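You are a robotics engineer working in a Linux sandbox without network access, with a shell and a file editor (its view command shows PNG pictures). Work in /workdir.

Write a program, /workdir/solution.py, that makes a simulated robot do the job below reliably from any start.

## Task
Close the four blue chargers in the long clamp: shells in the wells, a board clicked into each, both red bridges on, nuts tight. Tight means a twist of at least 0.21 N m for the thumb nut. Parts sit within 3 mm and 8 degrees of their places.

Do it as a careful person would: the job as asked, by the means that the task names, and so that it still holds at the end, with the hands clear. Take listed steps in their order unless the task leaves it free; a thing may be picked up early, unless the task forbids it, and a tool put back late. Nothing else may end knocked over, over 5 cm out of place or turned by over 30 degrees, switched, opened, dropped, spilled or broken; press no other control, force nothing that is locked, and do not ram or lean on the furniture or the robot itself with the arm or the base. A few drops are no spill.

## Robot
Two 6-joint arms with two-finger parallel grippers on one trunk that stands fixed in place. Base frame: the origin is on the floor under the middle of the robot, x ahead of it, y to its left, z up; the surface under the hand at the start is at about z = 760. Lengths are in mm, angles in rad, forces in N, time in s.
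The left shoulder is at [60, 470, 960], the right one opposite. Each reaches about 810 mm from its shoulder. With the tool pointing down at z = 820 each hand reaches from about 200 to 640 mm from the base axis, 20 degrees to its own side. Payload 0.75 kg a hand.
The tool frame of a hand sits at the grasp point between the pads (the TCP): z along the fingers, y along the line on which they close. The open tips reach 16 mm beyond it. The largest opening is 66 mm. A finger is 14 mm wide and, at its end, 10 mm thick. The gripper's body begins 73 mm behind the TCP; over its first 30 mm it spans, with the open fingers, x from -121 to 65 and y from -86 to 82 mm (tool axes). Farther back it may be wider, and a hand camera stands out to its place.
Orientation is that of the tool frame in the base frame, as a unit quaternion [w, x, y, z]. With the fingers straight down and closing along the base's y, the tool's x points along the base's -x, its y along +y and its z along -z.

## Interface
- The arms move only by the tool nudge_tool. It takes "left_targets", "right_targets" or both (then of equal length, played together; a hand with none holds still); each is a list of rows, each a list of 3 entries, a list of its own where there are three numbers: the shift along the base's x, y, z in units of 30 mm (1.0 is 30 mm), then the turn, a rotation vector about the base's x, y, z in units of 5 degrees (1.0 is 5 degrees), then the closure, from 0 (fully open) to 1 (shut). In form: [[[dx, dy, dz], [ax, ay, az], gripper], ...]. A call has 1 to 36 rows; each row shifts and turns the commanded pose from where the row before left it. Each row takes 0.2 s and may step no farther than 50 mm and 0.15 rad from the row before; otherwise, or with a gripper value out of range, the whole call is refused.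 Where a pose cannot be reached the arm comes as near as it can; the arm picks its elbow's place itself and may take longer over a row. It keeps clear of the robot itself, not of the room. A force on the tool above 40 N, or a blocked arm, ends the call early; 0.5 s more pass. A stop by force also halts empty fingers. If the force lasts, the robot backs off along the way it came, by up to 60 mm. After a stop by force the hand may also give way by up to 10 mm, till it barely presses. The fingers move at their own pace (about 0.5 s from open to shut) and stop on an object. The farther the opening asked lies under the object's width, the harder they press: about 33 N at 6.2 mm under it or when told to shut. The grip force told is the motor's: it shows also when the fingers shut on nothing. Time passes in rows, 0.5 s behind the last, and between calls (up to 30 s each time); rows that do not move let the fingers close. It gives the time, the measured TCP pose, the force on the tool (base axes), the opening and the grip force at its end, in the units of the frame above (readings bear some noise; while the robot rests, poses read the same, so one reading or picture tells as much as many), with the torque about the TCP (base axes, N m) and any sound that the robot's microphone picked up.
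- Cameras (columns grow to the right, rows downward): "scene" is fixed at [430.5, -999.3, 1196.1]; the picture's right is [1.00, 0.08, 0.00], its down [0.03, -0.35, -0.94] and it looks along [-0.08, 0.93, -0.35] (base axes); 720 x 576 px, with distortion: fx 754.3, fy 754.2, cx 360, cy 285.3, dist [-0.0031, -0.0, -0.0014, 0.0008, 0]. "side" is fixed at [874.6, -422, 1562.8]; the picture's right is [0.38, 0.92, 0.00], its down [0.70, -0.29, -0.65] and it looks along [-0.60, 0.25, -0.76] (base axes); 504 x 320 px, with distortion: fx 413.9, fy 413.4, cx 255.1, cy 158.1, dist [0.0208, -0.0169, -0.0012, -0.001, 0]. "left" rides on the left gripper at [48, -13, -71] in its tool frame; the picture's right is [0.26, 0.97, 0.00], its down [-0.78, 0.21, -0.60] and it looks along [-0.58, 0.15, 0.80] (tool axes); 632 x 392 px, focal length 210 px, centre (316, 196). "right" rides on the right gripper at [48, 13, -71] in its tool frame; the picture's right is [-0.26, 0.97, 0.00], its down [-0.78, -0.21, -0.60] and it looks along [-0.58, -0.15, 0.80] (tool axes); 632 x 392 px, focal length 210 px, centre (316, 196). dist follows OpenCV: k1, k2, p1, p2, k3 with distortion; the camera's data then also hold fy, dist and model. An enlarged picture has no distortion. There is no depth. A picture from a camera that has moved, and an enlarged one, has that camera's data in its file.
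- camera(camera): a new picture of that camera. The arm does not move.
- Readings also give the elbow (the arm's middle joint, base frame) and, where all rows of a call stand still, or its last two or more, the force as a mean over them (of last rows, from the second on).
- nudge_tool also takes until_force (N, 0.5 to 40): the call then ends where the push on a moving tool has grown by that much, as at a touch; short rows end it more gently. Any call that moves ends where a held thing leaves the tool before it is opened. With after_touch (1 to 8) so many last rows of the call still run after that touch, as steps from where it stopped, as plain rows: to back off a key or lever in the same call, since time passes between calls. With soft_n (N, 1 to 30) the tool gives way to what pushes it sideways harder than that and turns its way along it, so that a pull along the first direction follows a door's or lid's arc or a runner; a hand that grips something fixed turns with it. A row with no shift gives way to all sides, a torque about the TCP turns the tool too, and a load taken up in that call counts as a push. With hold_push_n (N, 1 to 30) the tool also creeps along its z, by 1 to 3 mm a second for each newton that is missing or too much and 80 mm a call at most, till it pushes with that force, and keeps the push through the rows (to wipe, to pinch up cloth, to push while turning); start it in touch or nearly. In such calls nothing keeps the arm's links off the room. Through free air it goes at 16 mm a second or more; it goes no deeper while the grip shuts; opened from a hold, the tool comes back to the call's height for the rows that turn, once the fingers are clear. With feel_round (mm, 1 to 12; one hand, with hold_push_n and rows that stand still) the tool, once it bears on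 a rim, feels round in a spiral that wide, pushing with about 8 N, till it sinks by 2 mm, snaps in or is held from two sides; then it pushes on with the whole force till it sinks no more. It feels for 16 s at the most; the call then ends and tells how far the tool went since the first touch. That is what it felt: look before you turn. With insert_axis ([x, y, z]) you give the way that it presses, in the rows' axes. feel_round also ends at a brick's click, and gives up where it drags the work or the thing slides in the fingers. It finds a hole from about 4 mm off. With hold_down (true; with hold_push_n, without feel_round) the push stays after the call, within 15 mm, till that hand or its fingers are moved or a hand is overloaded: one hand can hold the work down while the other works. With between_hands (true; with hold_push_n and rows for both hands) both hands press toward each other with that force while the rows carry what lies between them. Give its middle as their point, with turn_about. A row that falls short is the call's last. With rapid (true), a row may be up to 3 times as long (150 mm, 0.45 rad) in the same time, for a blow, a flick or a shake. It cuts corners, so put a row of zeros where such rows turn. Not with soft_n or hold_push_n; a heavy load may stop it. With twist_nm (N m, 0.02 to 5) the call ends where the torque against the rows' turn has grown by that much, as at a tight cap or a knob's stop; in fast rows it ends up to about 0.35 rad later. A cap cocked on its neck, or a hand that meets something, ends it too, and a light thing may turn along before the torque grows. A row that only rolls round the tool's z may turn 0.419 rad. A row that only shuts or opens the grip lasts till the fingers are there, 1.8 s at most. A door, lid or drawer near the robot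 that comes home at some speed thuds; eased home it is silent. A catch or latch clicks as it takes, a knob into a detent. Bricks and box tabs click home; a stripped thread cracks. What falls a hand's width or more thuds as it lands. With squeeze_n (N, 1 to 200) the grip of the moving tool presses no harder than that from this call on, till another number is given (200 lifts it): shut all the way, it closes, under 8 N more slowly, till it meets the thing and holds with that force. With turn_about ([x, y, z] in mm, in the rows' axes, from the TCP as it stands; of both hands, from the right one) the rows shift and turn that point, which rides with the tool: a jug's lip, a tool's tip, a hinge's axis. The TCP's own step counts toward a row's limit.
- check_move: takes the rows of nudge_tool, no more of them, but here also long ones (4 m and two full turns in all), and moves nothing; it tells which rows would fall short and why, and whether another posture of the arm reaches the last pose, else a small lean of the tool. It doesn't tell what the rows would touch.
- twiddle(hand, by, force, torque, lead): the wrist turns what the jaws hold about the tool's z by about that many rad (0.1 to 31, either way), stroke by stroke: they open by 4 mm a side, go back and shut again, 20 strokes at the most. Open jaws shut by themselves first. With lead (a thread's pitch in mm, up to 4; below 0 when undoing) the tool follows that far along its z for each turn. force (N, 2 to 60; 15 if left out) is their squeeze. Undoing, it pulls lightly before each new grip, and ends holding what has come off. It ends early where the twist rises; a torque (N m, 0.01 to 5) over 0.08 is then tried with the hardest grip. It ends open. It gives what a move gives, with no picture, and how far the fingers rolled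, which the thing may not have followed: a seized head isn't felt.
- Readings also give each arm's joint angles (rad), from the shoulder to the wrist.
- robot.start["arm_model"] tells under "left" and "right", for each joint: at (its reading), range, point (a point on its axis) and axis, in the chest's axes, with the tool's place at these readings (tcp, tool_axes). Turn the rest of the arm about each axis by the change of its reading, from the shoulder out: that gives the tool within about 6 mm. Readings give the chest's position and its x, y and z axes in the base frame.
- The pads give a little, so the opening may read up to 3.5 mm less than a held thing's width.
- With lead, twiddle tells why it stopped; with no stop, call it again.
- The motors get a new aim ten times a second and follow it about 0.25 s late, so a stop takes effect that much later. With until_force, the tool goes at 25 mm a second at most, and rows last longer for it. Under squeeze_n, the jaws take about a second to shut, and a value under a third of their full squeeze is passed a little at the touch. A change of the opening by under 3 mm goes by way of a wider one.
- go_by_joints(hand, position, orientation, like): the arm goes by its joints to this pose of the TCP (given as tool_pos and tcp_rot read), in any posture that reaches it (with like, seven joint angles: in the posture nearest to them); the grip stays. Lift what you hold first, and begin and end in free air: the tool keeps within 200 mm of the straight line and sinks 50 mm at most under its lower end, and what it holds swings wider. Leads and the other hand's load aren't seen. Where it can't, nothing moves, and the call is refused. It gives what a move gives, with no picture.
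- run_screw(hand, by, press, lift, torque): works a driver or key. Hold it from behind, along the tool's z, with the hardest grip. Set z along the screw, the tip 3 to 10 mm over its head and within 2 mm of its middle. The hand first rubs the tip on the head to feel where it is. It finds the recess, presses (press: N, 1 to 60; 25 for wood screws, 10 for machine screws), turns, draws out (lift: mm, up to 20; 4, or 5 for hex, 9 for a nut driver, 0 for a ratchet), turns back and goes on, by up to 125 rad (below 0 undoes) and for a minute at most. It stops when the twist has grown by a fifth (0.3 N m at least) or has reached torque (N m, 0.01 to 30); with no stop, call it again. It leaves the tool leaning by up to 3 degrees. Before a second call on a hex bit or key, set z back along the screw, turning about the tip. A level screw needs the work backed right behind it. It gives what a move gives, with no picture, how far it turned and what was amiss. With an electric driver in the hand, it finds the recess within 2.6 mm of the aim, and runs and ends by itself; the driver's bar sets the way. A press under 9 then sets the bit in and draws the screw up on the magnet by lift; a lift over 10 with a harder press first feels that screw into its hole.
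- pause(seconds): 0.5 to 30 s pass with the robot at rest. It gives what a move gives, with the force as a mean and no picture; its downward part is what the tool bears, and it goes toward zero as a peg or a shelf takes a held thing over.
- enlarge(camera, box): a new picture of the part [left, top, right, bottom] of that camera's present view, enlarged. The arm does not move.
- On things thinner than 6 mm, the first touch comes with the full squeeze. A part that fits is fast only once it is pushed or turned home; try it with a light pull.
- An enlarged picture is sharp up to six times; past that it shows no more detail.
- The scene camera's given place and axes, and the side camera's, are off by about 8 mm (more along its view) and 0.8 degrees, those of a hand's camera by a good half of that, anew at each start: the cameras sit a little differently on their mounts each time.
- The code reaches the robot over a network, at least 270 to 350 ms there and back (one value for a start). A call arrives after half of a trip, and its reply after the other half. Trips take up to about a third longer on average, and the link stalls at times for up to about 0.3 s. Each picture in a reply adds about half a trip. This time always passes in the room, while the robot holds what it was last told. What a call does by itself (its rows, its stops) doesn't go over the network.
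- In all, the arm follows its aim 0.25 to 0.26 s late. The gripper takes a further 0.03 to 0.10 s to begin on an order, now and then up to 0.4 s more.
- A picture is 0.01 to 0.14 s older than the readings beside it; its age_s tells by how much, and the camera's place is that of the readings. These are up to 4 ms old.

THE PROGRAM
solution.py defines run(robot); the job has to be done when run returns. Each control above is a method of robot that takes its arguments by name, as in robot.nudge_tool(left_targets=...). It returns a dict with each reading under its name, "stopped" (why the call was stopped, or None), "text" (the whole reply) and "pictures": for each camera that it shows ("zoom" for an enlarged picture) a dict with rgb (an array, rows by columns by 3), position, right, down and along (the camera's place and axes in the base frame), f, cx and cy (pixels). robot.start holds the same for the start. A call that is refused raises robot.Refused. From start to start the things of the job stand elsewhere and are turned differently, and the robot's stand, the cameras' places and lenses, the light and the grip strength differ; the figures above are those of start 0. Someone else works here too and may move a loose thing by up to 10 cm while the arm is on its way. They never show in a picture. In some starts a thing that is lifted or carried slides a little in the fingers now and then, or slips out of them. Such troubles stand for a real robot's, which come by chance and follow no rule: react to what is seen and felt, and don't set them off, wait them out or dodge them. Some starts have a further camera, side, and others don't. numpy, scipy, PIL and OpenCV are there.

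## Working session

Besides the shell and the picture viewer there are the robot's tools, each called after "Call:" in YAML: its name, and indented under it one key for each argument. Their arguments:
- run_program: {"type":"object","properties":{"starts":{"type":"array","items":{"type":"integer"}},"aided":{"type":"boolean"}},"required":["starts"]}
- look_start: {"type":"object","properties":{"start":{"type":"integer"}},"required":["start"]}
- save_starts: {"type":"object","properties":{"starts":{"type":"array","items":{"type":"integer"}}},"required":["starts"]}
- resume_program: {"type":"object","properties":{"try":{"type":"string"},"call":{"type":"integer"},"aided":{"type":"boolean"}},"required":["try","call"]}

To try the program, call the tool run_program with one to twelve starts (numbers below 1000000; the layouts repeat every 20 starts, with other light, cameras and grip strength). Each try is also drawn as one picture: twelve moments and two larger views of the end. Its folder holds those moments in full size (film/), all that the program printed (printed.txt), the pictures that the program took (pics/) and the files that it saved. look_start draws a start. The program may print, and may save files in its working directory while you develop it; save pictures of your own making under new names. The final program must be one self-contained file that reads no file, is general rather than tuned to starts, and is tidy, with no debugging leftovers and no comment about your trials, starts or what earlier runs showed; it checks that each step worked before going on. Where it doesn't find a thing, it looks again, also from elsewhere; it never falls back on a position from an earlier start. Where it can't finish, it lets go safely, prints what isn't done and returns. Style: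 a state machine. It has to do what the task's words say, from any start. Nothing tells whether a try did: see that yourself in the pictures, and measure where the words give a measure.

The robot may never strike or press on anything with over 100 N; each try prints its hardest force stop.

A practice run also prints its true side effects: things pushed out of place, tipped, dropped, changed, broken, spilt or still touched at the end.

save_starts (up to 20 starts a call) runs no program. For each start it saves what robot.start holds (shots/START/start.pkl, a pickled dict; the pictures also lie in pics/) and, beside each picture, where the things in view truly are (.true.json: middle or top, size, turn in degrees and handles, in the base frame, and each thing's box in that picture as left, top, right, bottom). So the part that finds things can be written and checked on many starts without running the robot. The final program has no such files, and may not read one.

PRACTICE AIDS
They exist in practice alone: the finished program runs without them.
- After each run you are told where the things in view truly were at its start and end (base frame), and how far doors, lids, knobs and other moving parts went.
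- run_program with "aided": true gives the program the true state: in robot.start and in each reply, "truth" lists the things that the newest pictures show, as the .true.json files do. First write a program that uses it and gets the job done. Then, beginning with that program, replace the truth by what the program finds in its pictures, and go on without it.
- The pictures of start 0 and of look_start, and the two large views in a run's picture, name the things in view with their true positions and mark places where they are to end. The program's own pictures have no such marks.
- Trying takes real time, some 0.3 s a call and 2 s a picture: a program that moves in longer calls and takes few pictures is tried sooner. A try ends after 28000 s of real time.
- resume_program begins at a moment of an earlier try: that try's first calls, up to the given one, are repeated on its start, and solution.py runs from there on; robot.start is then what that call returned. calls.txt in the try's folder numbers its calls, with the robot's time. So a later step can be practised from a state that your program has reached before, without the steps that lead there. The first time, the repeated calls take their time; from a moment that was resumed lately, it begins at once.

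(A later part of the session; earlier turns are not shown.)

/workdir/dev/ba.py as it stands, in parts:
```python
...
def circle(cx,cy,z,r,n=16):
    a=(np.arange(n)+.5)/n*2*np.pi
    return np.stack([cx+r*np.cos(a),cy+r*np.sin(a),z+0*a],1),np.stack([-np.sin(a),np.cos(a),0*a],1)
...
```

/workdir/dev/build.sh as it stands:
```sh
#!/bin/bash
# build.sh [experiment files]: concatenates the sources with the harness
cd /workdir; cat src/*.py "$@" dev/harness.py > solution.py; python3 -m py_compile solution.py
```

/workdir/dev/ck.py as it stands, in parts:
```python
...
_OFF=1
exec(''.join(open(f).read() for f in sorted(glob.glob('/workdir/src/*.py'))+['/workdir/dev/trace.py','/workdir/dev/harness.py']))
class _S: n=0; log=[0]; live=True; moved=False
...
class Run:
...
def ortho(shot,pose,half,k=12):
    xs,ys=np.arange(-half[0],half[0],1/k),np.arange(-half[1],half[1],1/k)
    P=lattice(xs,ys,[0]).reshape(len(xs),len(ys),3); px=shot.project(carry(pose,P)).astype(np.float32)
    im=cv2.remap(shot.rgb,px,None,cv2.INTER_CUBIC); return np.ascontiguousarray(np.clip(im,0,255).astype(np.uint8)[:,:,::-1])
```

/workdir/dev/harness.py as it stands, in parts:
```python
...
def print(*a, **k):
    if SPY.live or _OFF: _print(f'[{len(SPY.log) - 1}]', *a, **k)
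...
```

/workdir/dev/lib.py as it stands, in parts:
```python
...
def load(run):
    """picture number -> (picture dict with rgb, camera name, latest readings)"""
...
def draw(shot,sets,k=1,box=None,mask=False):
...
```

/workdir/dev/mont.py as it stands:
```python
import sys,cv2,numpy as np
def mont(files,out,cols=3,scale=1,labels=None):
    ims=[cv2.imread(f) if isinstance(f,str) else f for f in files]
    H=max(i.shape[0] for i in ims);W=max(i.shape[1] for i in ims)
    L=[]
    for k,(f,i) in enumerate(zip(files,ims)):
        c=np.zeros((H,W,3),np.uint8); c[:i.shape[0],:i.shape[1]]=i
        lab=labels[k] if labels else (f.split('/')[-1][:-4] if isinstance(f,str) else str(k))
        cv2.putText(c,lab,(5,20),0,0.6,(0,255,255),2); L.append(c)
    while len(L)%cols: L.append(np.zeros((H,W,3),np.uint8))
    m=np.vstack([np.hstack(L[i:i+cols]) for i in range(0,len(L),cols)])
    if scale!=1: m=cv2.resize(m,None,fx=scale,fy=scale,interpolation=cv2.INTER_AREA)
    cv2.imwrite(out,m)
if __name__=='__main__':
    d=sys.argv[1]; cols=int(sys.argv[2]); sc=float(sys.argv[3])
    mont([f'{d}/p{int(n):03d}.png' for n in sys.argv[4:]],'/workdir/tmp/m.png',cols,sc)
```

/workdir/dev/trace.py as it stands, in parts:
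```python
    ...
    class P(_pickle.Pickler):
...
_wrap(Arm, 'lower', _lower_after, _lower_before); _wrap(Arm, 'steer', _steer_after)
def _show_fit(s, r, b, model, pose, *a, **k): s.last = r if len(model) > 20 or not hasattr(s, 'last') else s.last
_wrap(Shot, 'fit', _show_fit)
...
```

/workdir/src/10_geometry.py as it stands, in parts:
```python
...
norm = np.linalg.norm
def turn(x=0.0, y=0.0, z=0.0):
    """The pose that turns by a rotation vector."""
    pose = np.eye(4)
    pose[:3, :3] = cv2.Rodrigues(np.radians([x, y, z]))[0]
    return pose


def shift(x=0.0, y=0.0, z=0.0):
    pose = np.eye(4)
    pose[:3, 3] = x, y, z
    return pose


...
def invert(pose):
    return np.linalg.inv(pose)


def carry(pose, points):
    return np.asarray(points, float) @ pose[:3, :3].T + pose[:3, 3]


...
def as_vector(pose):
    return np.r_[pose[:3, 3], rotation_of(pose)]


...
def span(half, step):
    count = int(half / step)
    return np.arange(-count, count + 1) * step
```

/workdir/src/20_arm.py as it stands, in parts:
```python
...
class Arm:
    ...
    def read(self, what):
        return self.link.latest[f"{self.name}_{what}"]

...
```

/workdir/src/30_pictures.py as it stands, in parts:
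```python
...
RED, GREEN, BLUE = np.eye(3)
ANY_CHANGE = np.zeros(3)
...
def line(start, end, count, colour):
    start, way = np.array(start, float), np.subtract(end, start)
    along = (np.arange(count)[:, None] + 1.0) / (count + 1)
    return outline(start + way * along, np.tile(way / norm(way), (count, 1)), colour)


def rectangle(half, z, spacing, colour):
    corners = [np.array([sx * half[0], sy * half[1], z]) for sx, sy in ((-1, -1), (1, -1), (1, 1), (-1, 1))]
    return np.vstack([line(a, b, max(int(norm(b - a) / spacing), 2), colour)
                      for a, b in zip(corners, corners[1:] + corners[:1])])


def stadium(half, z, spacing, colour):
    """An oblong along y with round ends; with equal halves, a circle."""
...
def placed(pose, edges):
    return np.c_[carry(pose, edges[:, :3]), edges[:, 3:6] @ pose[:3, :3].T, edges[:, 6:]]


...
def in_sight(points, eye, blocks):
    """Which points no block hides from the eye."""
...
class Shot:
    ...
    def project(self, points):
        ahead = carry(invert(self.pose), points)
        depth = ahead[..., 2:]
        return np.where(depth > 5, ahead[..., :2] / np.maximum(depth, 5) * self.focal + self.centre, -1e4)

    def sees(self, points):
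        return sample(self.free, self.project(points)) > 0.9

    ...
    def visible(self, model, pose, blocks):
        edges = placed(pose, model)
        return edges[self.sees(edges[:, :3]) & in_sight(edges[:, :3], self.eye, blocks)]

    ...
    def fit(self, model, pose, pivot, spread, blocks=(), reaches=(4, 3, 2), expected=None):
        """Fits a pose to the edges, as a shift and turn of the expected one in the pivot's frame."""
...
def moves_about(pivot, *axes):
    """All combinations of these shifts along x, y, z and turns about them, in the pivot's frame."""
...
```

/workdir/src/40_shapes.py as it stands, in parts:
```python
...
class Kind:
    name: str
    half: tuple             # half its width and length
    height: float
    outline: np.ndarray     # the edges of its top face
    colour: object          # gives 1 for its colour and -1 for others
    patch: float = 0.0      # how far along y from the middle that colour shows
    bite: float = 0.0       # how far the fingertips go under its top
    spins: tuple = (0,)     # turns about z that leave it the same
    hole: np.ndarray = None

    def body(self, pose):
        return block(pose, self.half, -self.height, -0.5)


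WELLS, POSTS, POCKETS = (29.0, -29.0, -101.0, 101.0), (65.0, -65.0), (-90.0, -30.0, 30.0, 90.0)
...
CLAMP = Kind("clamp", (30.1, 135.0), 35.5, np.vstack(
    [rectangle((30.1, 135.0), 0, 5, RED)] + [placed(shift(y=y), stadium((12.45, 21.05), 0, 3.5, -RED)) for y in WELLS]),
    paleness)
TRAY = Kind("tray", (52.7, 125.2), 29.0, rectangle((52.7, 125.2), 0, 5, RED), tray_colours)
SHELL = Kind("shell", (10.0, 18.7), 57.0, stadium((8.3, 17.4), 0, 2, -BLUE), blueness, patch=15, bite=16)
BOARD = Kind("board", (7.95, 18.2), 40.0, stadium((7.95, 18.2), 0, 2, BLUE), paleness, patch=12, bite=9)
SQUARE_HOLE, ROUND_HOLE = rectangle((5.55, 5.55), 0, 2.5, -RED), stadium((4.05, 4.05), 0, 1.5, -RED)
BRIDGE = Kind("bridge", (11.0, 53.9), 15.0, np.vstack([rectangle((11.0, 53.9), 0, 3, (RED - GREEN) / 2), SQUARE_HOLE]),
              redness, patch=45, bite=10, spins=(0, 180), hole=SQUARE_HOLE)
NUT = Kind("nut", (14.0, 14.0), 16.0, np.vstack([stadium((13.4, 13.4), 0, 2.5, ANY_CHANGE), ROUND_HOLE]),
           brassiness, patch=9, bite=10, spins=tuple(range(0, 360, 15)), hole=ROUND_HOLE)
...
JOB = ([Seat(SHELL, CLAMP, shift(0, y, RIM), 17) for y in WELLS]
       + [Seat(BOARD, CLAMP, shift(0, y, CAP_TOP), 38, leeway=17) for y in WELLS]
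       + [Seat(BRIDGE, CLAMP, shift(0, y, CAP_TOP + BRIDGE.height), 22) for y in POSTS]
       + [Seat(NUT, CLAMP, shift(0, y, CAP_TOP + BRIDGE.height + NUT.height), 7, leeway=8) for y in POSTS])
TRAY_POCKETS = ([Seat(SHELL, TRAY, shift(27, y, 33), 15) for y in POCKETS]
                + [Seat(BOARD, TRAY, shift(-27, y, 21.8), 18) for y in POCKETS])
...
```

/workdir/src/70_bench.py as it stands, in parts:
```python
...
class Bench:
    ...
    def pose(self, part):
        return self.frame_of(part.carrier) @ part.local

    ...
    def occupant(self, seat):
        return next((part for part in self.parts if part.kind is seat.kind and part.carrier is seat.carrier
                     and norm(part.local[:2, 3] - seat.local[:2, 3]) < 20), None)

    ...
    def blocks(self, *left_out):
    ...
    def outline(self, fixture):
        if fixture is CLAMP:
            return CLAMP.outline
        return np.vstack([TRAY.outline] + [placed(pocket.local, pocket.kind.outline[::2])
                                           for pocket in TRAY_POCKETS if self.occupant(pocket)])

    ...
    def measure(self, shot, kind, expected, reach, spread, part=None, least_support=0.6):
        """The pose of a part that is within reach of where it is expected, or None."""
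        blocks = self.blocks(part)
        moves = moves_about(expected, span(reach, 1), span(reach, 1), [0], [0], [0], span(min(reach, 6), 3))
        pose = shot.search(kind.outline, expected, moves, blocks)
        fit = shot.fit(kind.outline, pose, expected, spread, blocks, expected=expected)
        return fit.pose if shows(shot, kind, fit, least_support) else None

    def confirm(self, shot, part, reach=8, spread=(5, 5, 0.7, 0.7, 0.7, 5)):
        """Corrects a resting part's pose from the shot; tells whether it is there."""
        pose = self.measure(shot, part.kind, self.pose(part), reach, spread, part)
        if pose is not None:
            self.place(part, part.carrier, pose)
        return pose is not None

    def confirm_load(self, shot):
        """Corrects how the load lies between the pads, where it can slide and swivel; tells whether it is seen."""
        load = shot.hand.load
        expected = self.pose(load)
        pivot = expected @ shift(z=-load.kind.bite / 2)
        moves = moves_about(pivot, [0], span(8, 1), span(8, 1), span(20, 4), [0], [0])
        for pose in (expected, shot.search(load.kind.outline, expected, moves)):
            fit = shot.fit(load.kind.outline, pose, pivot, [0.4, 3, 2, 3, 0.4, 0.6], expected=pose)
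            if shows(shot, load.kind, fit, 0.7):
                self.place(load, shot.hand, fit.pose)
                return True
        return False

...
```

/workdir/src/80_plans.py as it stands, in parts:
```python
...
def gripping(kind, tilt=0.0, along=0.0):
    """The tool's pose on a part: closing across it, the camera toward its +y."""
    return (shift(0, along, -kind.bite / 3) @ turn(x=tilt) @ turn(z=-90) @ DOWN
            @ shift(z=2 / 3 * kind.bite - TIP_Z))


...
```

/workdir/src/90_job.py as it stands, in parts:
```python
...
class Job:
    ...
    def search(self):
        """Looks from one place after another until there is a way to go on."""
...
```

View /workdir/tmp/m.png

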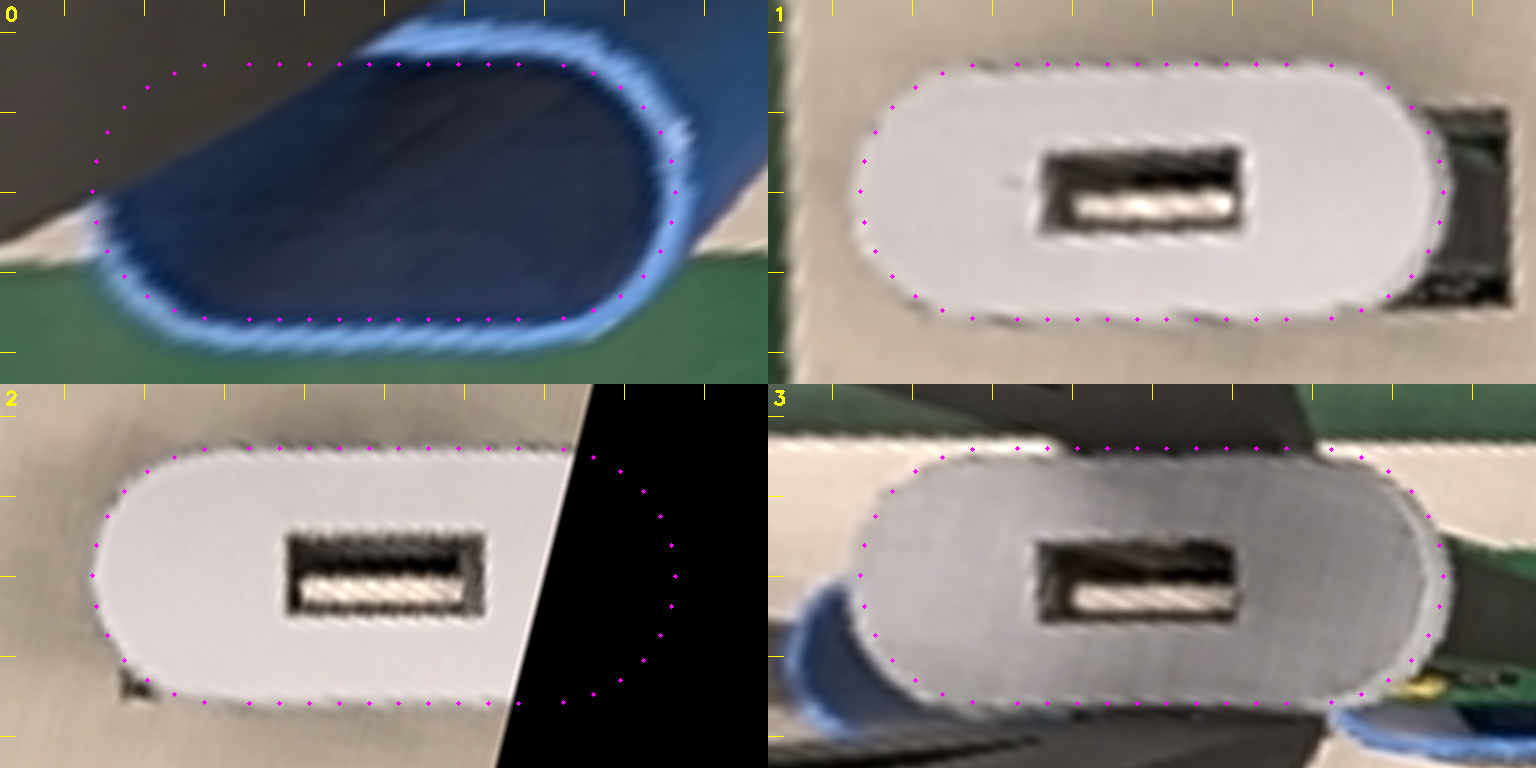

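```bash
cd /workdir && cat > dev/v3.py <<'E'
exec(open('/workdir/dev/ck.py').read())
r=Run('018_start8'); rows=[]; ims=[]
for n in (11,13,14,16,17,18,20,21,23,25,26,27):
    job,shot=r.shot(n); b=job.bench; C=b.atlas.pose(CLAMP)
    f=shot.fit(CLAMP.outline,C,C,[2,2,2,1,1,1],b.blocks()); C=f.pose
    for part in b.parts:
        if part.kind is SHELL and part.carrier is CLAMP:
            y=min(WELLS,key=lambda w:abs(w-part.local[1,3])); P=C@shift(0,y,26)
            g=shot.fit(SHELL.outline,P,P,[2,2,.01,.01,.01,2],b.blocks(part))
            if g.count<36: continue
            eye=carry(invert(P),shot.eye); d=as_vector(invert(P)@g.pose)
            h=shot.fit(SHELL.outline,g.pose,P,[5,5,8,.01,.01,2],b.blocks(part))
            print(n,y,f'clamp s{f.support:.2f}/{f.count}',as_vector(invert(b.atlas.pose(CLAMP))@C),'view',eye[:2]/eye[2],int(eye[2]),'fit',d[[0,1,5]],f's{g.support:.2f}/{g.count}','free z',as_vector(invert(P)@h.pose)[:3])
            if len(ims)<6 and n in (11,14,21,25):
                k=16; im=ortho(shot,g.pose,(12,24),k)
                for e in SHELL.outline: cv2.circle(im,(int((e[1]+24)*k),int((e[0]+12)*k)),2,(255,0,255),-1)
                ims.append(im)
mont(ims,'/workdir/tmp/m.png',2)
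E
python3 dev/v3.py
```

```text
[0] 11 29.0 clamp s0.91/165 [ 0.04 -0.16 -0.15 -0.07  0.27  0.01] view [0.08 0.43] 120 fit [0.48 1.82 0.17] s0.83/46 free z [0.74 2.88 3.61]
[0] 13 29.0 clamp s0.93/86 [ 0.    0.27 -0.09 -0.38  0.27  0.01] view [ 0.08 -0.06] 135 fit [ 0.3  -0.22  0.87] s0.81/37 free z [0.81 0.11 4.46]
[0] 14 -29.0 clamp s0.92/110 [-0.06 -0.35 -0.26 -0.02  0.18 -0.05] view [0.09 0.42] 122 fit [0.3  1.32 0.13] s0.89/46 free z [0.57 2.31 3.27]
[0] 18 -101.0 clamp s0.80/66 [-0.09 -0.55 -0.19 -0.2   0.18 -0.  ] view [0.08 0.42] 117 fit [0.37 1.48 0.21] s0.89/46 free z [0.59 2.37 3.  ]
[0] 20 29.0 clamp s1.00/89 [ 0.    0.17 -0.03 -0.24 -0.06  0.03] view [0.09 0.69] 148 fit [0.62 0.8  0.22] s1.00/43 free z [0.77 2.2  1.97]
[0] 20 -29.0 clamp s1.00/89 [ 0.    0.17 -0.03 -0.24 -0.06  0.03] view [0.09 1.08] 148 fit [ 0.32  0.48 -0.07] s1.00/46 free z [0.37 1.3  0.78]
[0] 21 29.0 clamp s0.99/148 [-0.05 -0.02 -0.19 -0.16 -0.08  0.01] view [0.08 0.79] 129 fit [0.66 0.94 0.16] s1.00/40 free z [0.8  2.59 1.88]
[0] 21 -29.0 clamp s0.99/148 [-0.05 -0.02 -0.19 -0.16 -0.08  0.01] view [0.08 1.24] 129 fit [ 0.4   0.94 -0.08] s1.00/46 free z [0.47 2.02 0.88]
[0] 21 101.0 clamp s0.99/148 [-0.05 -0.02 -0.19 -0.16 -0.08  0.01] view [0.08 0.24] 129 fit [ 0.21  1.47 -0.21] s1.00/46 free z [0.47 2.06 3.45]
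[0] 25 -101.0 clamp s0.97/99 [ 0.03  0.01  0.03  0.04  0.22 -0.01] view [0.07 0.95] 172 fit [0.41 1.36 0.13] s0.90/39 free z [0.42 2.07 0.61]
[0] 25 101.0 clamp s0.97/99 [ 0.03  0.01  0.03  0.04  0.22 -0.01] view [ 0.07 -0.22] 172 fit [ 0.06  1.51 -0.55] s0.98/46 free z [0.35 0.43 4.43]
[0] 26 -101.0 clamp s0.98/100 [ 0.06  0.13 -0.02 -0.    0.18  0.01] view [0.07 0.95] 171 fit [0.33 1.63 0.7 ] s0.92/39 free z [0.36 2.99 1.25]
[0] 26 101.0 clamp s0.98/100 [ 0.06  0.13 -0.02 -0.    0.18  0.01] view [ 0.07 -0.23] 171 fit [ 0.1   1.55 -0.47] s0.91/46 free z [0.4  0.31 4.55]
[0] 27 -101.0 clamp s0.97/101 [-0.01  0.03  0.13 -0.02  0.14  0.01] view [0.06 0.95] 171 fit [0.39 1.57 0.43] s0.95/39 free z [0.39 2.02 0.35]
[0] 27 101.0 clamp s0.97/101 [-0.01  0.03  0.13 -0.02  0.14  0.01] view [ 0.06 -0.23] 171 fit [ 0.15  1.34 -0.4 ] s0.96/46 free z [0.41 0.28 4.5 ]
```

View /workdir/tmp/m.png

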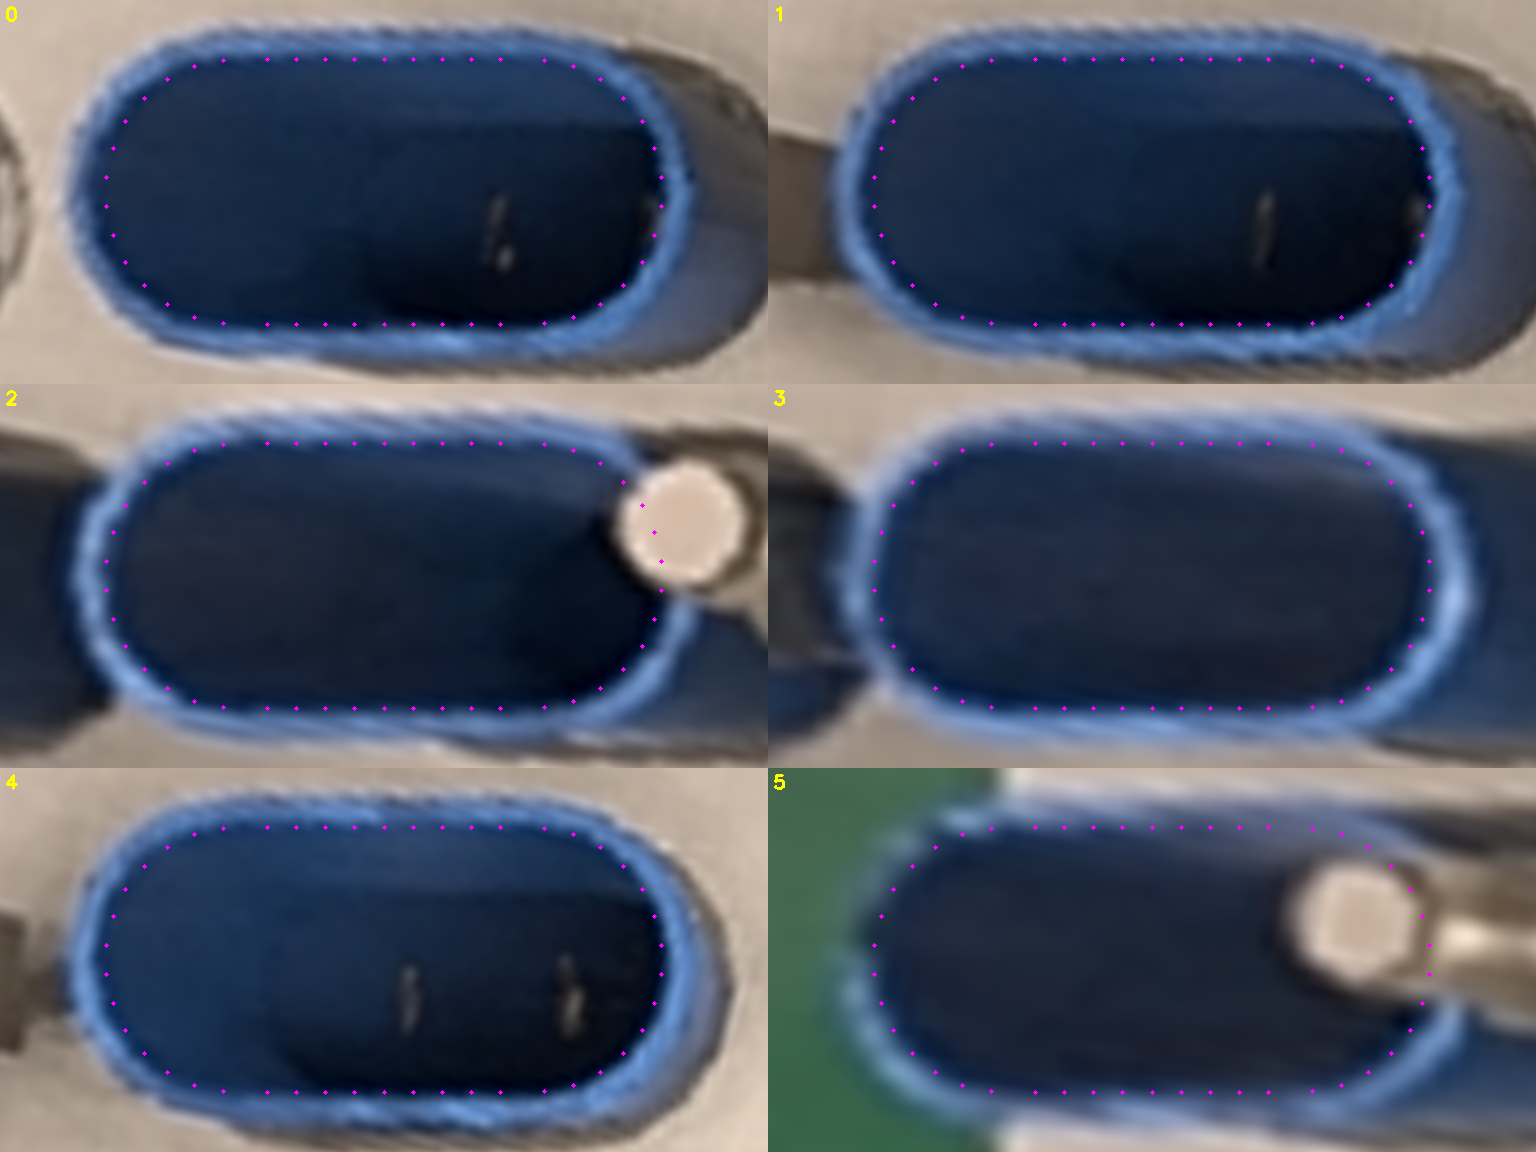

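```bash
cd /workdir && cat >> dev/ck.py <<'E'
from scipy.optimize import least_squares
def sizefit(shot,P,make,half,blocks=(),reach=2.5):
    x=np.r_[0,0,0,half]
    for it in range(3):
        pose=lambda x:P@shift(x[0],x[1])@turn(z=x[2])
        m=make(half); base=placed(pose(x),rescale(m,half,x[3:])); ok=shot.sees(base[:,:3])&in_sight(base[:,:3],shot.eye,blocks)
        if ok.mean()<.7: return None
        found,across,trust=shot.measure(base[ok],reach)
        res=lambda x:((shot.project(placed(pose(x),rescale(m,half,x[3:]))[ok,:3])-found)*across).sum(1)*trust
        x=least_squares(res,x,loss='soft_l1',f_scale=.4).x
    return np.r_[x,np.sqrt(np.mean(res(x)**2))]
def rescale(m,h0,h1):
    m=m.copy(); m[:,:2]*=np.array(h1)/h0; return m
E
cat > dev/v4.py <<'E'
exec(open('/workdir/dev/ck.py').read())
r=Run('018_start8')
for n in (9,11,12,13,14,15,16,18,19,20,21,22,23,25):
    job,shot=r.shot(n); b=job.bench
    for part in b.parts:
        if not isinstance(part.carrier,Kind): continue
        F=b.atlas.pose(part.carrier); F=shot.fit(b.outline(part.carrier),F,F,[2,2,2,1,1,1],b.blocks()).pose
        seat=next(s for s in JOB+TRAY_POCKETS if b.occupant(s) is part); P=F@seat.local; eye=carry(invert(P),shot.eye)
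        if eye[2]>175 or abs(eye[1]/eye[2])>.9: continue
        if part.kind is SHELL:
            x=sizefit(shot,P@shift(0,.7),lambda h:stadium(h,0,1.5,-BLUE),(8.6,17.8),b.blocks(part))
            y=sizefit(shot,P@shift(0,.7),lambda h:stadium(h,0,1.5,BLUE-RED),(10,19.2),b.blocks(part))
            if x is not None: print(n,'shell',part.carrier.name,seat.local[1,3],eye[:2]/eye[2],int(eye[2]),x,y)
        else:
            x=sizefit(shot,P,lambda h:rectangle(h,0,1,-GREEN),(2.55,6.25),b.blocks(part))
            y=sizefit(shot,P,lambda h:stadium(h,0,1.5,BLUE),(8,18.2),b.blocks(part))
            if x is not None: print(n,'board',seat.local[1,3],eye[:2]/eye[2],int(eye[2]),x,y)
E
python3 dev/v4.py
```

```text
[0] 9 shell tray -90.0 [0.06 0.42] 129 [-0.1  -0.55  0.33  8.54 17.98  0.07] [-0.   -0.54  0.01 10.23 19.85  0.15]
[0] 9 board -90.0 [0.44 0.38] 140 [-0.97  0.05  0.39  1.79  6.14  0.4 ] [ 0.61  0.58 -1.71  8.42 18.12  0.44]
[0] 9 board -30.0 [ 0.44 -0.04] 140 [-1.03  0.14 -0.21  1.81  6.2   0.49] [ 0.55  0.13  0.44  8.49 18.09  0.46]
[0] 11 shell clamp 29.0 [0.08 0.43] 120 [ 0.48  0.64  0.33  8.54 18.01  0.12] [ 0.58  0.83 -0.12 10.25 19.58  0.13]
[0] 12 shell tray -30.0 [0.1  0.45] 121 [-0.01 -0.56 -0.02  8.54 17.94  0.08] [ 0.06 -0.38 -0.3  10.22 19.57  0.16]
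[0] 12 board -30.0 [0.5  0.41] 132 [-0.89  0.09  0.42  1.83  6.12  0.35] [ 0.8   0.3  -0.88  8.53 18.47  0.34]
[0] 12 board 30.0 [ 0.5  -0.04] 132 [-0.86  0.12  0.57  1.8   6.16  0.1 ] [ 0.75  0.19  0.43  8.6  18.1   0.52]
[0] 13 shell clamp 29.0 [ 0.08 -0.06] 135 [ 0.48 -0.23  0.    8.6  18.07  0.13] [ 0.6  -0.35  0.12 10.25 19.51  0.11]
[0] 14 shell clamp 29.0 [ 0.09 -0.05] 122 [ 0.51  1.07  0.06  8.64 18.18  0.12] [ 0.62  0.98  0.02 10.24 19.58  0.13]
[0] 14 shell clamp -29.0 [0.09 0.42] 122 [ 0.29  0.26  0.13  8.54 17.91  0.07] [ 0.41  0.31 -0.16 10.23 19.72  0.16]
[0] 15 shell tray 30.0 [0.09 0.47] 114 [-0.2  -0.74 -0.33  8.58 18.02  0.46] [-0.06 -0.58 -0.14 10.21 19.61  0.14]
[0] 15 board 30.0 [0.51 0.43] 125 [-0.98  0.07  0.19  1.82  6.12  0.39] [ 0.72  0.67 -1.02  8.49 18.05  0.45]
[0] 15 board 90.0 [ 0.51 -0.05] 125 [-0.95  0.15 -0.19  1.85  6.24  0.5 ] [ 0.67  0.11  0.6   8.58 18.12  0.56]
[0] 18 shell clamp -101.0 [0.08 0.42] 117 [ 0.37  0.43  0.37  8.51 17.91  0.11] [ 0.47  0.53  0.08 10.19 19.53  0.16]
[0] 19 shell tray 90.0 [0.09 0.28] 121 [-0.17 -0.74  0.08  8.56 17.91  0.07] [-0.05 -0.62 -0.19 10.23 19.58  0.19]
[0] 19 board 90.0 [0.49 0.25] 132 [-1.03  4.99  5.81  1.7   1.13  0.21] None
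[0] 20 shell clamp 29.0 [0.09 0.69] 148 [ 0.61  0.18  0.35  8.44 17.66  0.11] [ 0.78  0.23 -0.2  10.32 19.88  0.17]
[0] 20 board -90.0 [ 0.99 -0.15] 157 [-0.39 -0.04 -0.43  2.33  6.11  0.16] [ 0.01 -0.03 -0.06  7.87 18.16  0.12]
[0] 21 shell clamp 29.0 [0.08 0.79] 129 [ 0.65  0.45  0.3   8.46 17.67  0.07] [ 0.76  0.49 -0.13 10.23 19.92  0.15]
[0] 21 shell clamp 101.0 [0.08 0.24] 129 [ 0.18  0.58 -0.56  8.53 17.9   0.07] [ 0.31  0.68 -0.97 10.26 19.65  0.17]
[0] 21 board -90.0 [ 1.1  -0.17] 139 [-0.28 -0.26 -0.19  2.44  5.89  0.24] [-0.03 -0.01 -0.25  7.88 18.21  0.14]
[0] 22 board -90.0 [0.07 0.41] 127 [ 0.03 -0.2   0.25  2.59  6.24  0.1 ] [ 0.01  0.34 -0.53  7.74 18.77  0.3 ]
[0] 22 board -30.0 [ 0.07 -0.06] 127 [-0.05 -0.02  0.34  2.53  6.16  0.08] None
[0] 25 shell clamp 101.0 [ 0.07 -0.22] 172 [ 0.06  0.72 -0.77  8.47 17.95  0.08] [ 0.2   0.49 -0.31 10.33 19.58  0.17]
```

```bash
cd /workdir && cat > dev/v5.py <<'E'
import pickle,glob
for run in ('012_start12','013_start12','015_start14','011_start12'):
    log=pickle.load(open(f'/workdir/runs/{run}/log.pkl','rb'))
    if isinstance(log[0],dict): print(run,'old'); continue
    print(run,[(p['file'],k.get('box'),r.get('right_width')) for n,k,r in log for c,p in r['pictures'].items() if n=='enlarge'])
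E
python3 dev/v5.py
```

```text
012_start12 []
013_start12 [('p012.png', [390, 325, 478, 395], None), ('p016.png', [351, 243, 408, 288], None), ('p017.png', [257, 183, 296, 214], None), ('p018.png', [230, 70, 410, 182], None), ('p019.png', [350, 236, 407, 281], None), ('p020.png', [259, 179, 298, 211], None), ('p024.png', [230, 70, 410, 182], None), ('p025.png', [402, 322, 465, 371], None), ('p026.png', [185, 204, 223, 234], None), ('p027.png', [402, 322, 465, 371], None), ('p028.png', [185, 204, 223, 234], None)]
015_start14 [('p009.png', [384, 347, 463, 410], None), ('p010.png', [226, 232, 267, 265], None), ('p011.png', [184, 412, 271, 481], None), ('p012.png', [140, 188, 178, 218], None), ('p016.png', [230, 70, 410, 182], None)]
011_start12 []
```

```bash
cd /workdir && python3 dev/mont.py runs/013_start12 2 1 18 24
```

```text
(no output)
```

View /workdir/tmp/m.png

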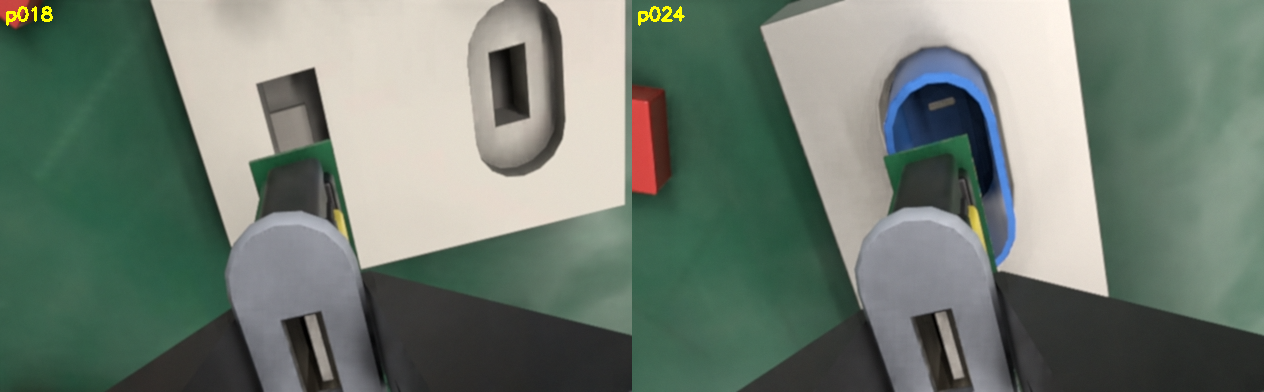

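```bash
cd /workdir && python3 - <<'E'
import re
s=open('src/40_shapes.py').read()
s=s.replace('''SHELL = Kind("shell", (10.0, 18.7), 57.0, stadium((8.3, 17.4), 0, 2, -BLUE), blueness, patch=15, bite=16)
BOARD = Kind("board", (7.95, 18.2), 40.0, stadium((7.95, 18.2), 0, 2, BLUE), paleness, patch=12, bite=9)
''','''SHELL = Kind("shell", (10.0, 19.0), 57.0, stadium((8.55, 17.95), 0, 2, -BLUE), blueness, patch=15, bite=16)
SOCKET = rectangle((2.55, 6.2), 0, 1.2, -GREEN)
BOARD = Kind("board", (7.95, 18.2), 40.0, np.vstack([stadium((7.9, 18.5), -0.9, 2.5, ANY_CHANGE), SOCKET]),
             paleness, patch=12, bite=9, hole=SOCKET)
''')
open('src/40_shapes.py','w').write(s)
E
cat > dev/v6.py <<'E'
exec(open('/workdir/dev/ck.py').read())
r=Run('018_start8'); ims=[]
for n0,n,z in ((22,23,-39),(9,10,-41),(12,13,-41),(15,16,-41),(19,20,-41)):
    job,shot=r.shot(n0); 
    job=r.job(r.pics[n0][0]-2,r.pics[n0][0]); 
    key=min(k for k in r.points if k[0]>r.pics[n0][0]-4 and k[1]=='grasp'); job=r.job(key[0]); part=job.plan.part; old=part.local.copy()
    job2,shot=r.shot(n0); p2=next(p for p in job2.bench.parts if p.kind is part.kind and p.carrier is TRAY and norm(p.local[:2,3]-old[:2,3])<9)
    job2.bench.confirm(shot,p2,10,(6,6,.7,.7,.7,5)); corr=invert(old)@p2.local
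    job,shot=r.shot(n); load=job.right.load; load.local=load.local@corr; load.local[1,3]=0
    print('local',as_vector(invert(gripping(load.kind))@invert(load.local)))
    P=job.bench.pose(load); job.bench.confirm_load(shot)
    k=16; im=ortho(shot,P@shift(0,16,z),(12,16),k)
    for y in range(5,31,5): cv2.line(im,(y*k,0),(y*k,400),(0,255,255))
    for x in range(-10,11,5): cv2.line(im,(0,(x+12)*k),(15,(x+12)*k),(0,255,255))
    ims.append(im)
mont(ims,'/workdir/tmp/m.png',3)
E
python3 dev/v6.py
```

```text
[0]    confirm p0 board True s1.00/28 moved (-0.0 0.0 0.1 -0.1 0.0 -0.6) at (-27.0 -90.0 21.9) 
[0] local [-0.43 -0.02 -0.04 -0.14  0.05  0.14]
[0]    load p0 True s0.96/28 slid (0.5 0.3 0.9 -1.9 0.0 -0.1) w15.5 
[0]    confirm p0 shell True s1.00/46 moved (0.0 -0.1 -0.1 0.0 -0.0 0.2) at (27.0 -90.1 32.9) 
[0] local [ 1.35 -0.01  0.25 -0.02  0.13 -0.54]
[0]    load p0 True s1.00/30 slid (0.3 0.2 0.0 -0.4 0.0 0.1) w19.5 
[0]    confirm p0 shell True s1.00/46 moved (0.0 0.0 -0.1 0.1 -0.0 0.0) at (27.0 -30.0 32.9) 
[0] local [ 0.34  0.   -0.62 -0.02 -0.05  0.24]
[0]    load p0 True s1.00/32 slid (0.4 -0.4 0.0 -0.3 0.1 0.0) w19.5 
[0]    confirm p0 shell True s0.96/46 moved (-0.0 -0.0 -0.0 -0.0 0.0 -0.2) at (27.0 30.0 33.0) 
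[0] local [ 0.71 -0.01  0.79 -0.04 -0.08 -1.18]
[0]    load p0 True s1.00/28 slid (0.2 0.3 0.9 -0.9 0.0 0.2) w19.2 
[0]    confirm p0 shell True s1.00/46 moved (-0.1 -0.1 -0.1 0.1 -0.0 0.1) at (26.9 89.9 32.9) 
[0] local [ 0.39 -0.   -0.88 -0.17 12.52 -0.01]
[0]    load p0 True s1.00/30 slid (0.3 0.2 -0.0 -0.3 0.0 0.0) w19.5 
```

View /workdir/tmp/m.png

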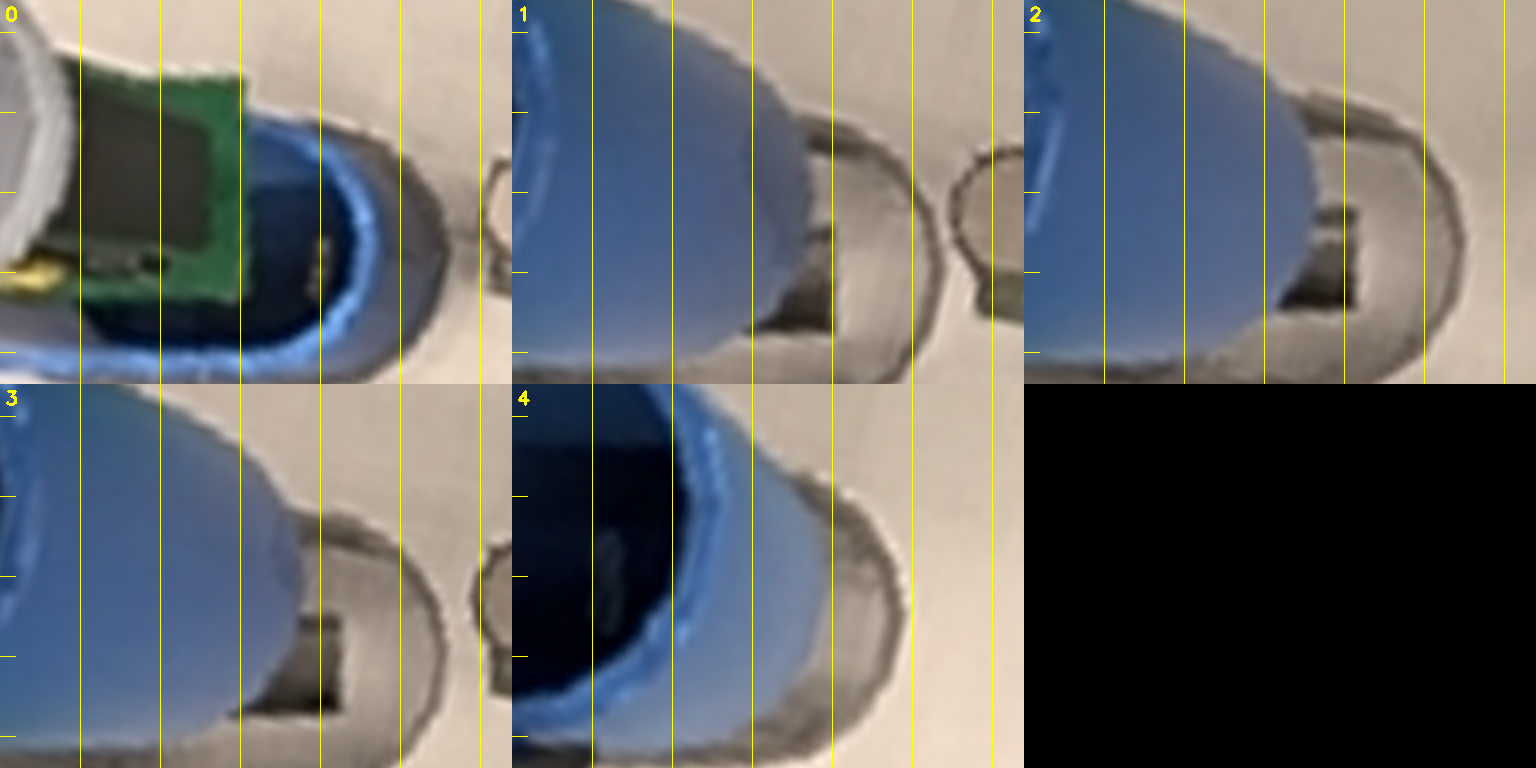

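```bash
cd /workdir && python3 - <<'E'
s=open('src/40_shapes.py').read()
s=s.replace('''    hole: np.ndarray = None
''','''    hole: np.ndarray = None
    foot: tuple = ()        # lower edges that the camera of the holding hand sees
''')
s=s.replace('''blueness, patch=15, bite=16)''','''blueness, patch=15, bite=16,
             foot=stadium((9.8, 19.2), -39.5, 1.5, (BLUE - RED) / 2)[18:27])''')
s=s.replace('''hole=SOCKET)''','''hole=SOCKET, foot=line((7, 15.3, -39), (-7, 15.3, -39), 9, 2 * GREEN - RED - BLUE))''')
open('src/40_shapes.py','w').write(s)
s=open('src/70_bench.py').read()
s=s.replace('''        expected = self.pose(load)
''','''        expected, edges = self.pose(load), np.vstack([load.kind.outline, *load.kind.foot])
''').replace('shot.search(load.kind.outline, expected, moves)','shot.search(edges, expected, moves)').replace('shot.fit(load.kind.outline, pose, pivot','shot.fit(edges, pose, pivot')
open('src/70_bench.py','w').write(s)
s=open('dev/trace.py').read()
s=s.replace("s.last = r if len(model) > 20 or not hasattr(s, 'last') else s.last","s.last = r if not any(model is k.hole for k in (BOARD, BRIDGE, NUT)) or not hasattr(s, 'last') else s.last")
open('dev/trace.py','w').write(s)
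E
cat >> dev/v6.py <<'E'
print(SHELL.foot[:,:3])
ims=[]
for n in (23,10,20):
    job,shot=r.shot(n); load=job.right.load; job.bench.confirm_load(shot)
    ims.append(draw(shot,[shot.visible(np.vstack([load.kind.outline,load.kind.foot]),job.bench.pose(load),[])],5,(270,90,370,220)))
mont(ims,'/workdir/tmp/m.png',3)
E
python3 dev/v6.py
```

```text
[0]    confirm p0 board True s0.98/64 moved (-0.0 0.0 0.1 -0.1 0.0 -0.6) at (-27.0 -90.0 21.9) 
[0] local [-0.43 -0.02 -0.04 -0.14  0.05  0.14]
[0]    load p0 True s0.98/53 slid (0.6 0.8 1.8 -0.5 0.1 -0.1) w15.5 
[0]    confirm p0 shell True s1.00/46 moved (0.0 -0.1 -0.1 0.0 -0.0 0.2) at (27.0 -90.1 32.9) 
[0] local [ 1.35 -0.01  0.25 -0.02  0.13 -0.54]
[0]    load p0 True s0.92/39 slid (0.3 0.3 0.1 -0.3 -0.0 0.1) w19.5 
[0]    confirm p0 shell True s1.00/46 moved (0.0 0.0 -0.1 0.1 -0.0 0.0) at (27.0 -30.0 32.9) 
[0] local [ 0.34  0.   -0.62 -0.02 -0.05  0.24]
[0]    load p0 True s0.97/41 slid (0.4 -0.4 0.1 -0.1 0.0 0.0) w19.5 
[0]    confirm p0 shell True s0.96/46 moved (-0.0 -0.0 -0.0 -0.0 0.0 -0.2) at (27.0 30.0 33.0) 
[0] local [ 0.71 -0.01  0.79 -0.04 -0.08 -1.18]
[0]    load p0 True s0.97/36 slid (0.3 0.6 1.3 -0.2 -0.0 0.1) w19.2 
[0]    confirm p0 shell True s1.00/46 moved (-0.1 -0.1 -0.1 0.1 -0.0 0.1) at (26.9 89.9 32.9) 
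[0] local [ 0.39 -0.   -0.88 -0.17 12.52 -0.01]
[0]    load p0 True s1.00/39 slid (0.3 0.3 0.3 0.4 -0.0 -0.0) w19.5 
[0] [[  5.52  17.5  -39.5 ]
 [  4.25  18.23 -39.5 ]
 [  2.89  18.76 -39.5 ]
 [  1.46  19.09 -39.5 ]
 [  0.    19.2  -39.5 ]
 [ -1.46  19.09 -39.5 ]
 [ -2.89  18.76 -39.5 ]
 [ -4.25  18.23 -39.5 ]
 [ -5.52  17.5  -39.5 ]]
[0]    load p0 True s0.98/53 slid (0.6 0.3 1.8 -0.4 0.1 -0.0) w15.5 
[0]    load p0 True s0.92/39 slid (0.3 -0.4 -0.6 0.0 -0.0 0.1) w19.5 
[0]    load p0 True s1.00/39 slid (0.3 -0.1 -0.5 0.6 -0.0 -0.0) w19.5 
```

View /workdir/tmp/m.png

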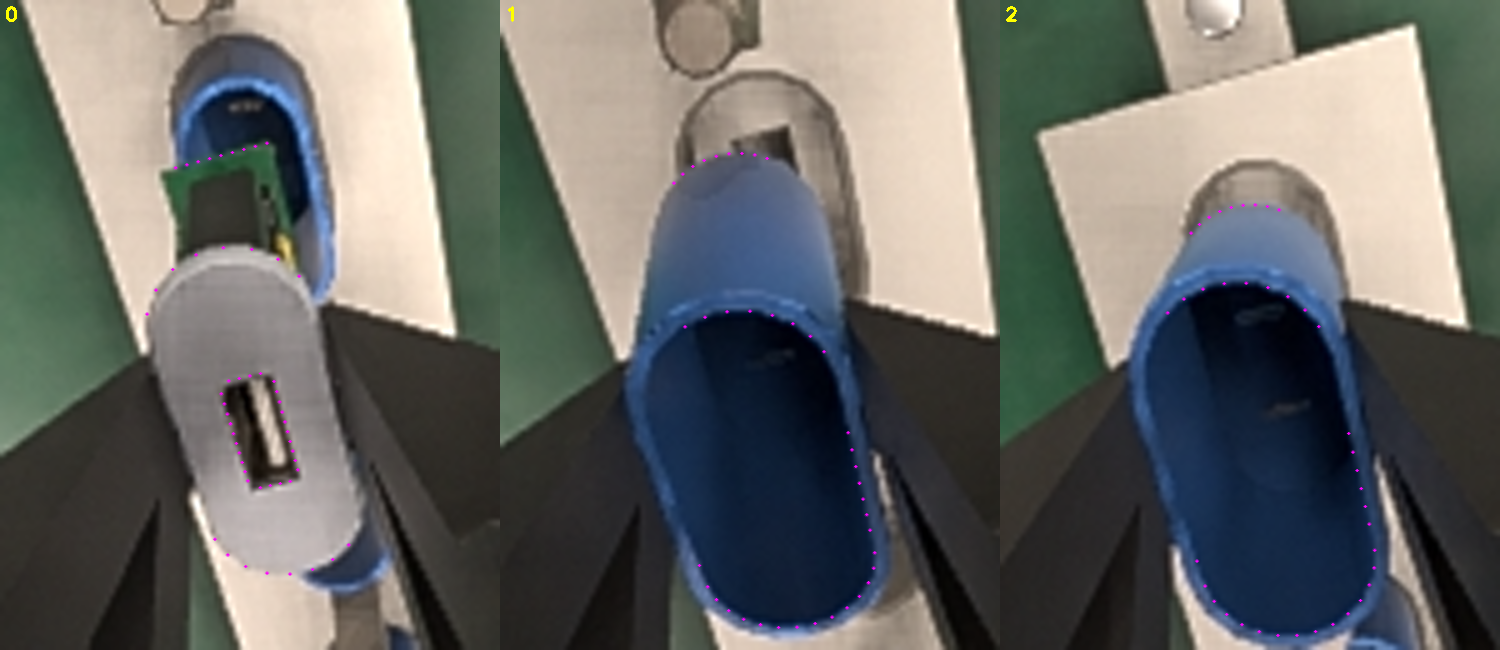

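```bash
cd /workdir && python3 - <<'E'
s=open('src/40_shapes.py').read()
s=s.replace('''    foot: tuple = ()        # lower edges that the camera of the holding hand sees
''','''    foot: tuple = ()        # lower edges that the camera of the holding hand sees
    skirt: float = 0.0      # how far down the sides look like the top face

    def edges(self, eye):
        """The outline as seen from a place in the thing's frame: a skirt in view shows by its lower edge."""
        edges = self.outline.copy()
        near = np.cross(eye - edges[:, :3], edges[:, 3:6])[:, 2] > 0
        edges[near & ~edges[:, 6:].any(1), 2] -= self.skirt
        return edges
''')
s=s.replace('stadium((7.9, 18.5), -0.9, 2.5, ANY_CHANGE)','stadium((7.9, 18.1), 0, 2.5, ANY_CHANGE)')
s=s.replace('''2 * GREEN - RED - BLUE))''','''2 * GREEN - RED - BLUE),
             skirt=3.4)''')
open('src/40_shapes.py','w').write(s)
s=open('src/70_bench.py').read()
s=s.replace('''        expected, edges = self.pose(load), np.vstack([load.kind.outline, *load.kind.foot])
''','''        expected = self.pose(load)
        edges = np.vstack([load.kind.edges(carry(invert(expected), shot.eye)), *load.kind.foot])
''')
s=s.replace('''        blocks = self.blocks(part)
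        moves = moves_about(expected, span(reach, 1)''','''        blocks, edges = self.blocks(part), kind.edges(carry(invert(expected), shot.eye))
        moves = moves_about(expected, span(reach, 1)''')
s=s.replace('''shot.search(kind.outline, expected, moves, blocks)
        fit = shot.fit(kind.outline, pose,''','''shot.search(edges, expected, moves, blocks)
        fit = shot.fit(edges, pose,''')
open('src/70_bench.py','w').write(s)
E
python3 dev/v6.py | head -4
```

```text
[0]    confirm p0 board True s0.98/64 moved (-0.0 -0.0 -0.0 -0.1 0.0 -0.3) at (-27.0 -90.0 21.8) 
[0] local [-0.39 -0.02 -0.14 -0.16 -0.01  0.38]
[0]    load p0 True s0.98/53 slid (0.4 0.1 0.9 0.2 0.0 0.0) w15.5 
[0]    confirm p0 shell True s1.00/46 moved (-0.0 -0.1 -0.1 0.0 -0.0 0.2) at (27.0 -90.1 32.9) 
```

```bash
cd /workdir && cat dev/opt.py && dev/build.sh dev/opt.py dev/trace.py
```

```text
STOP=('tighten',)
```

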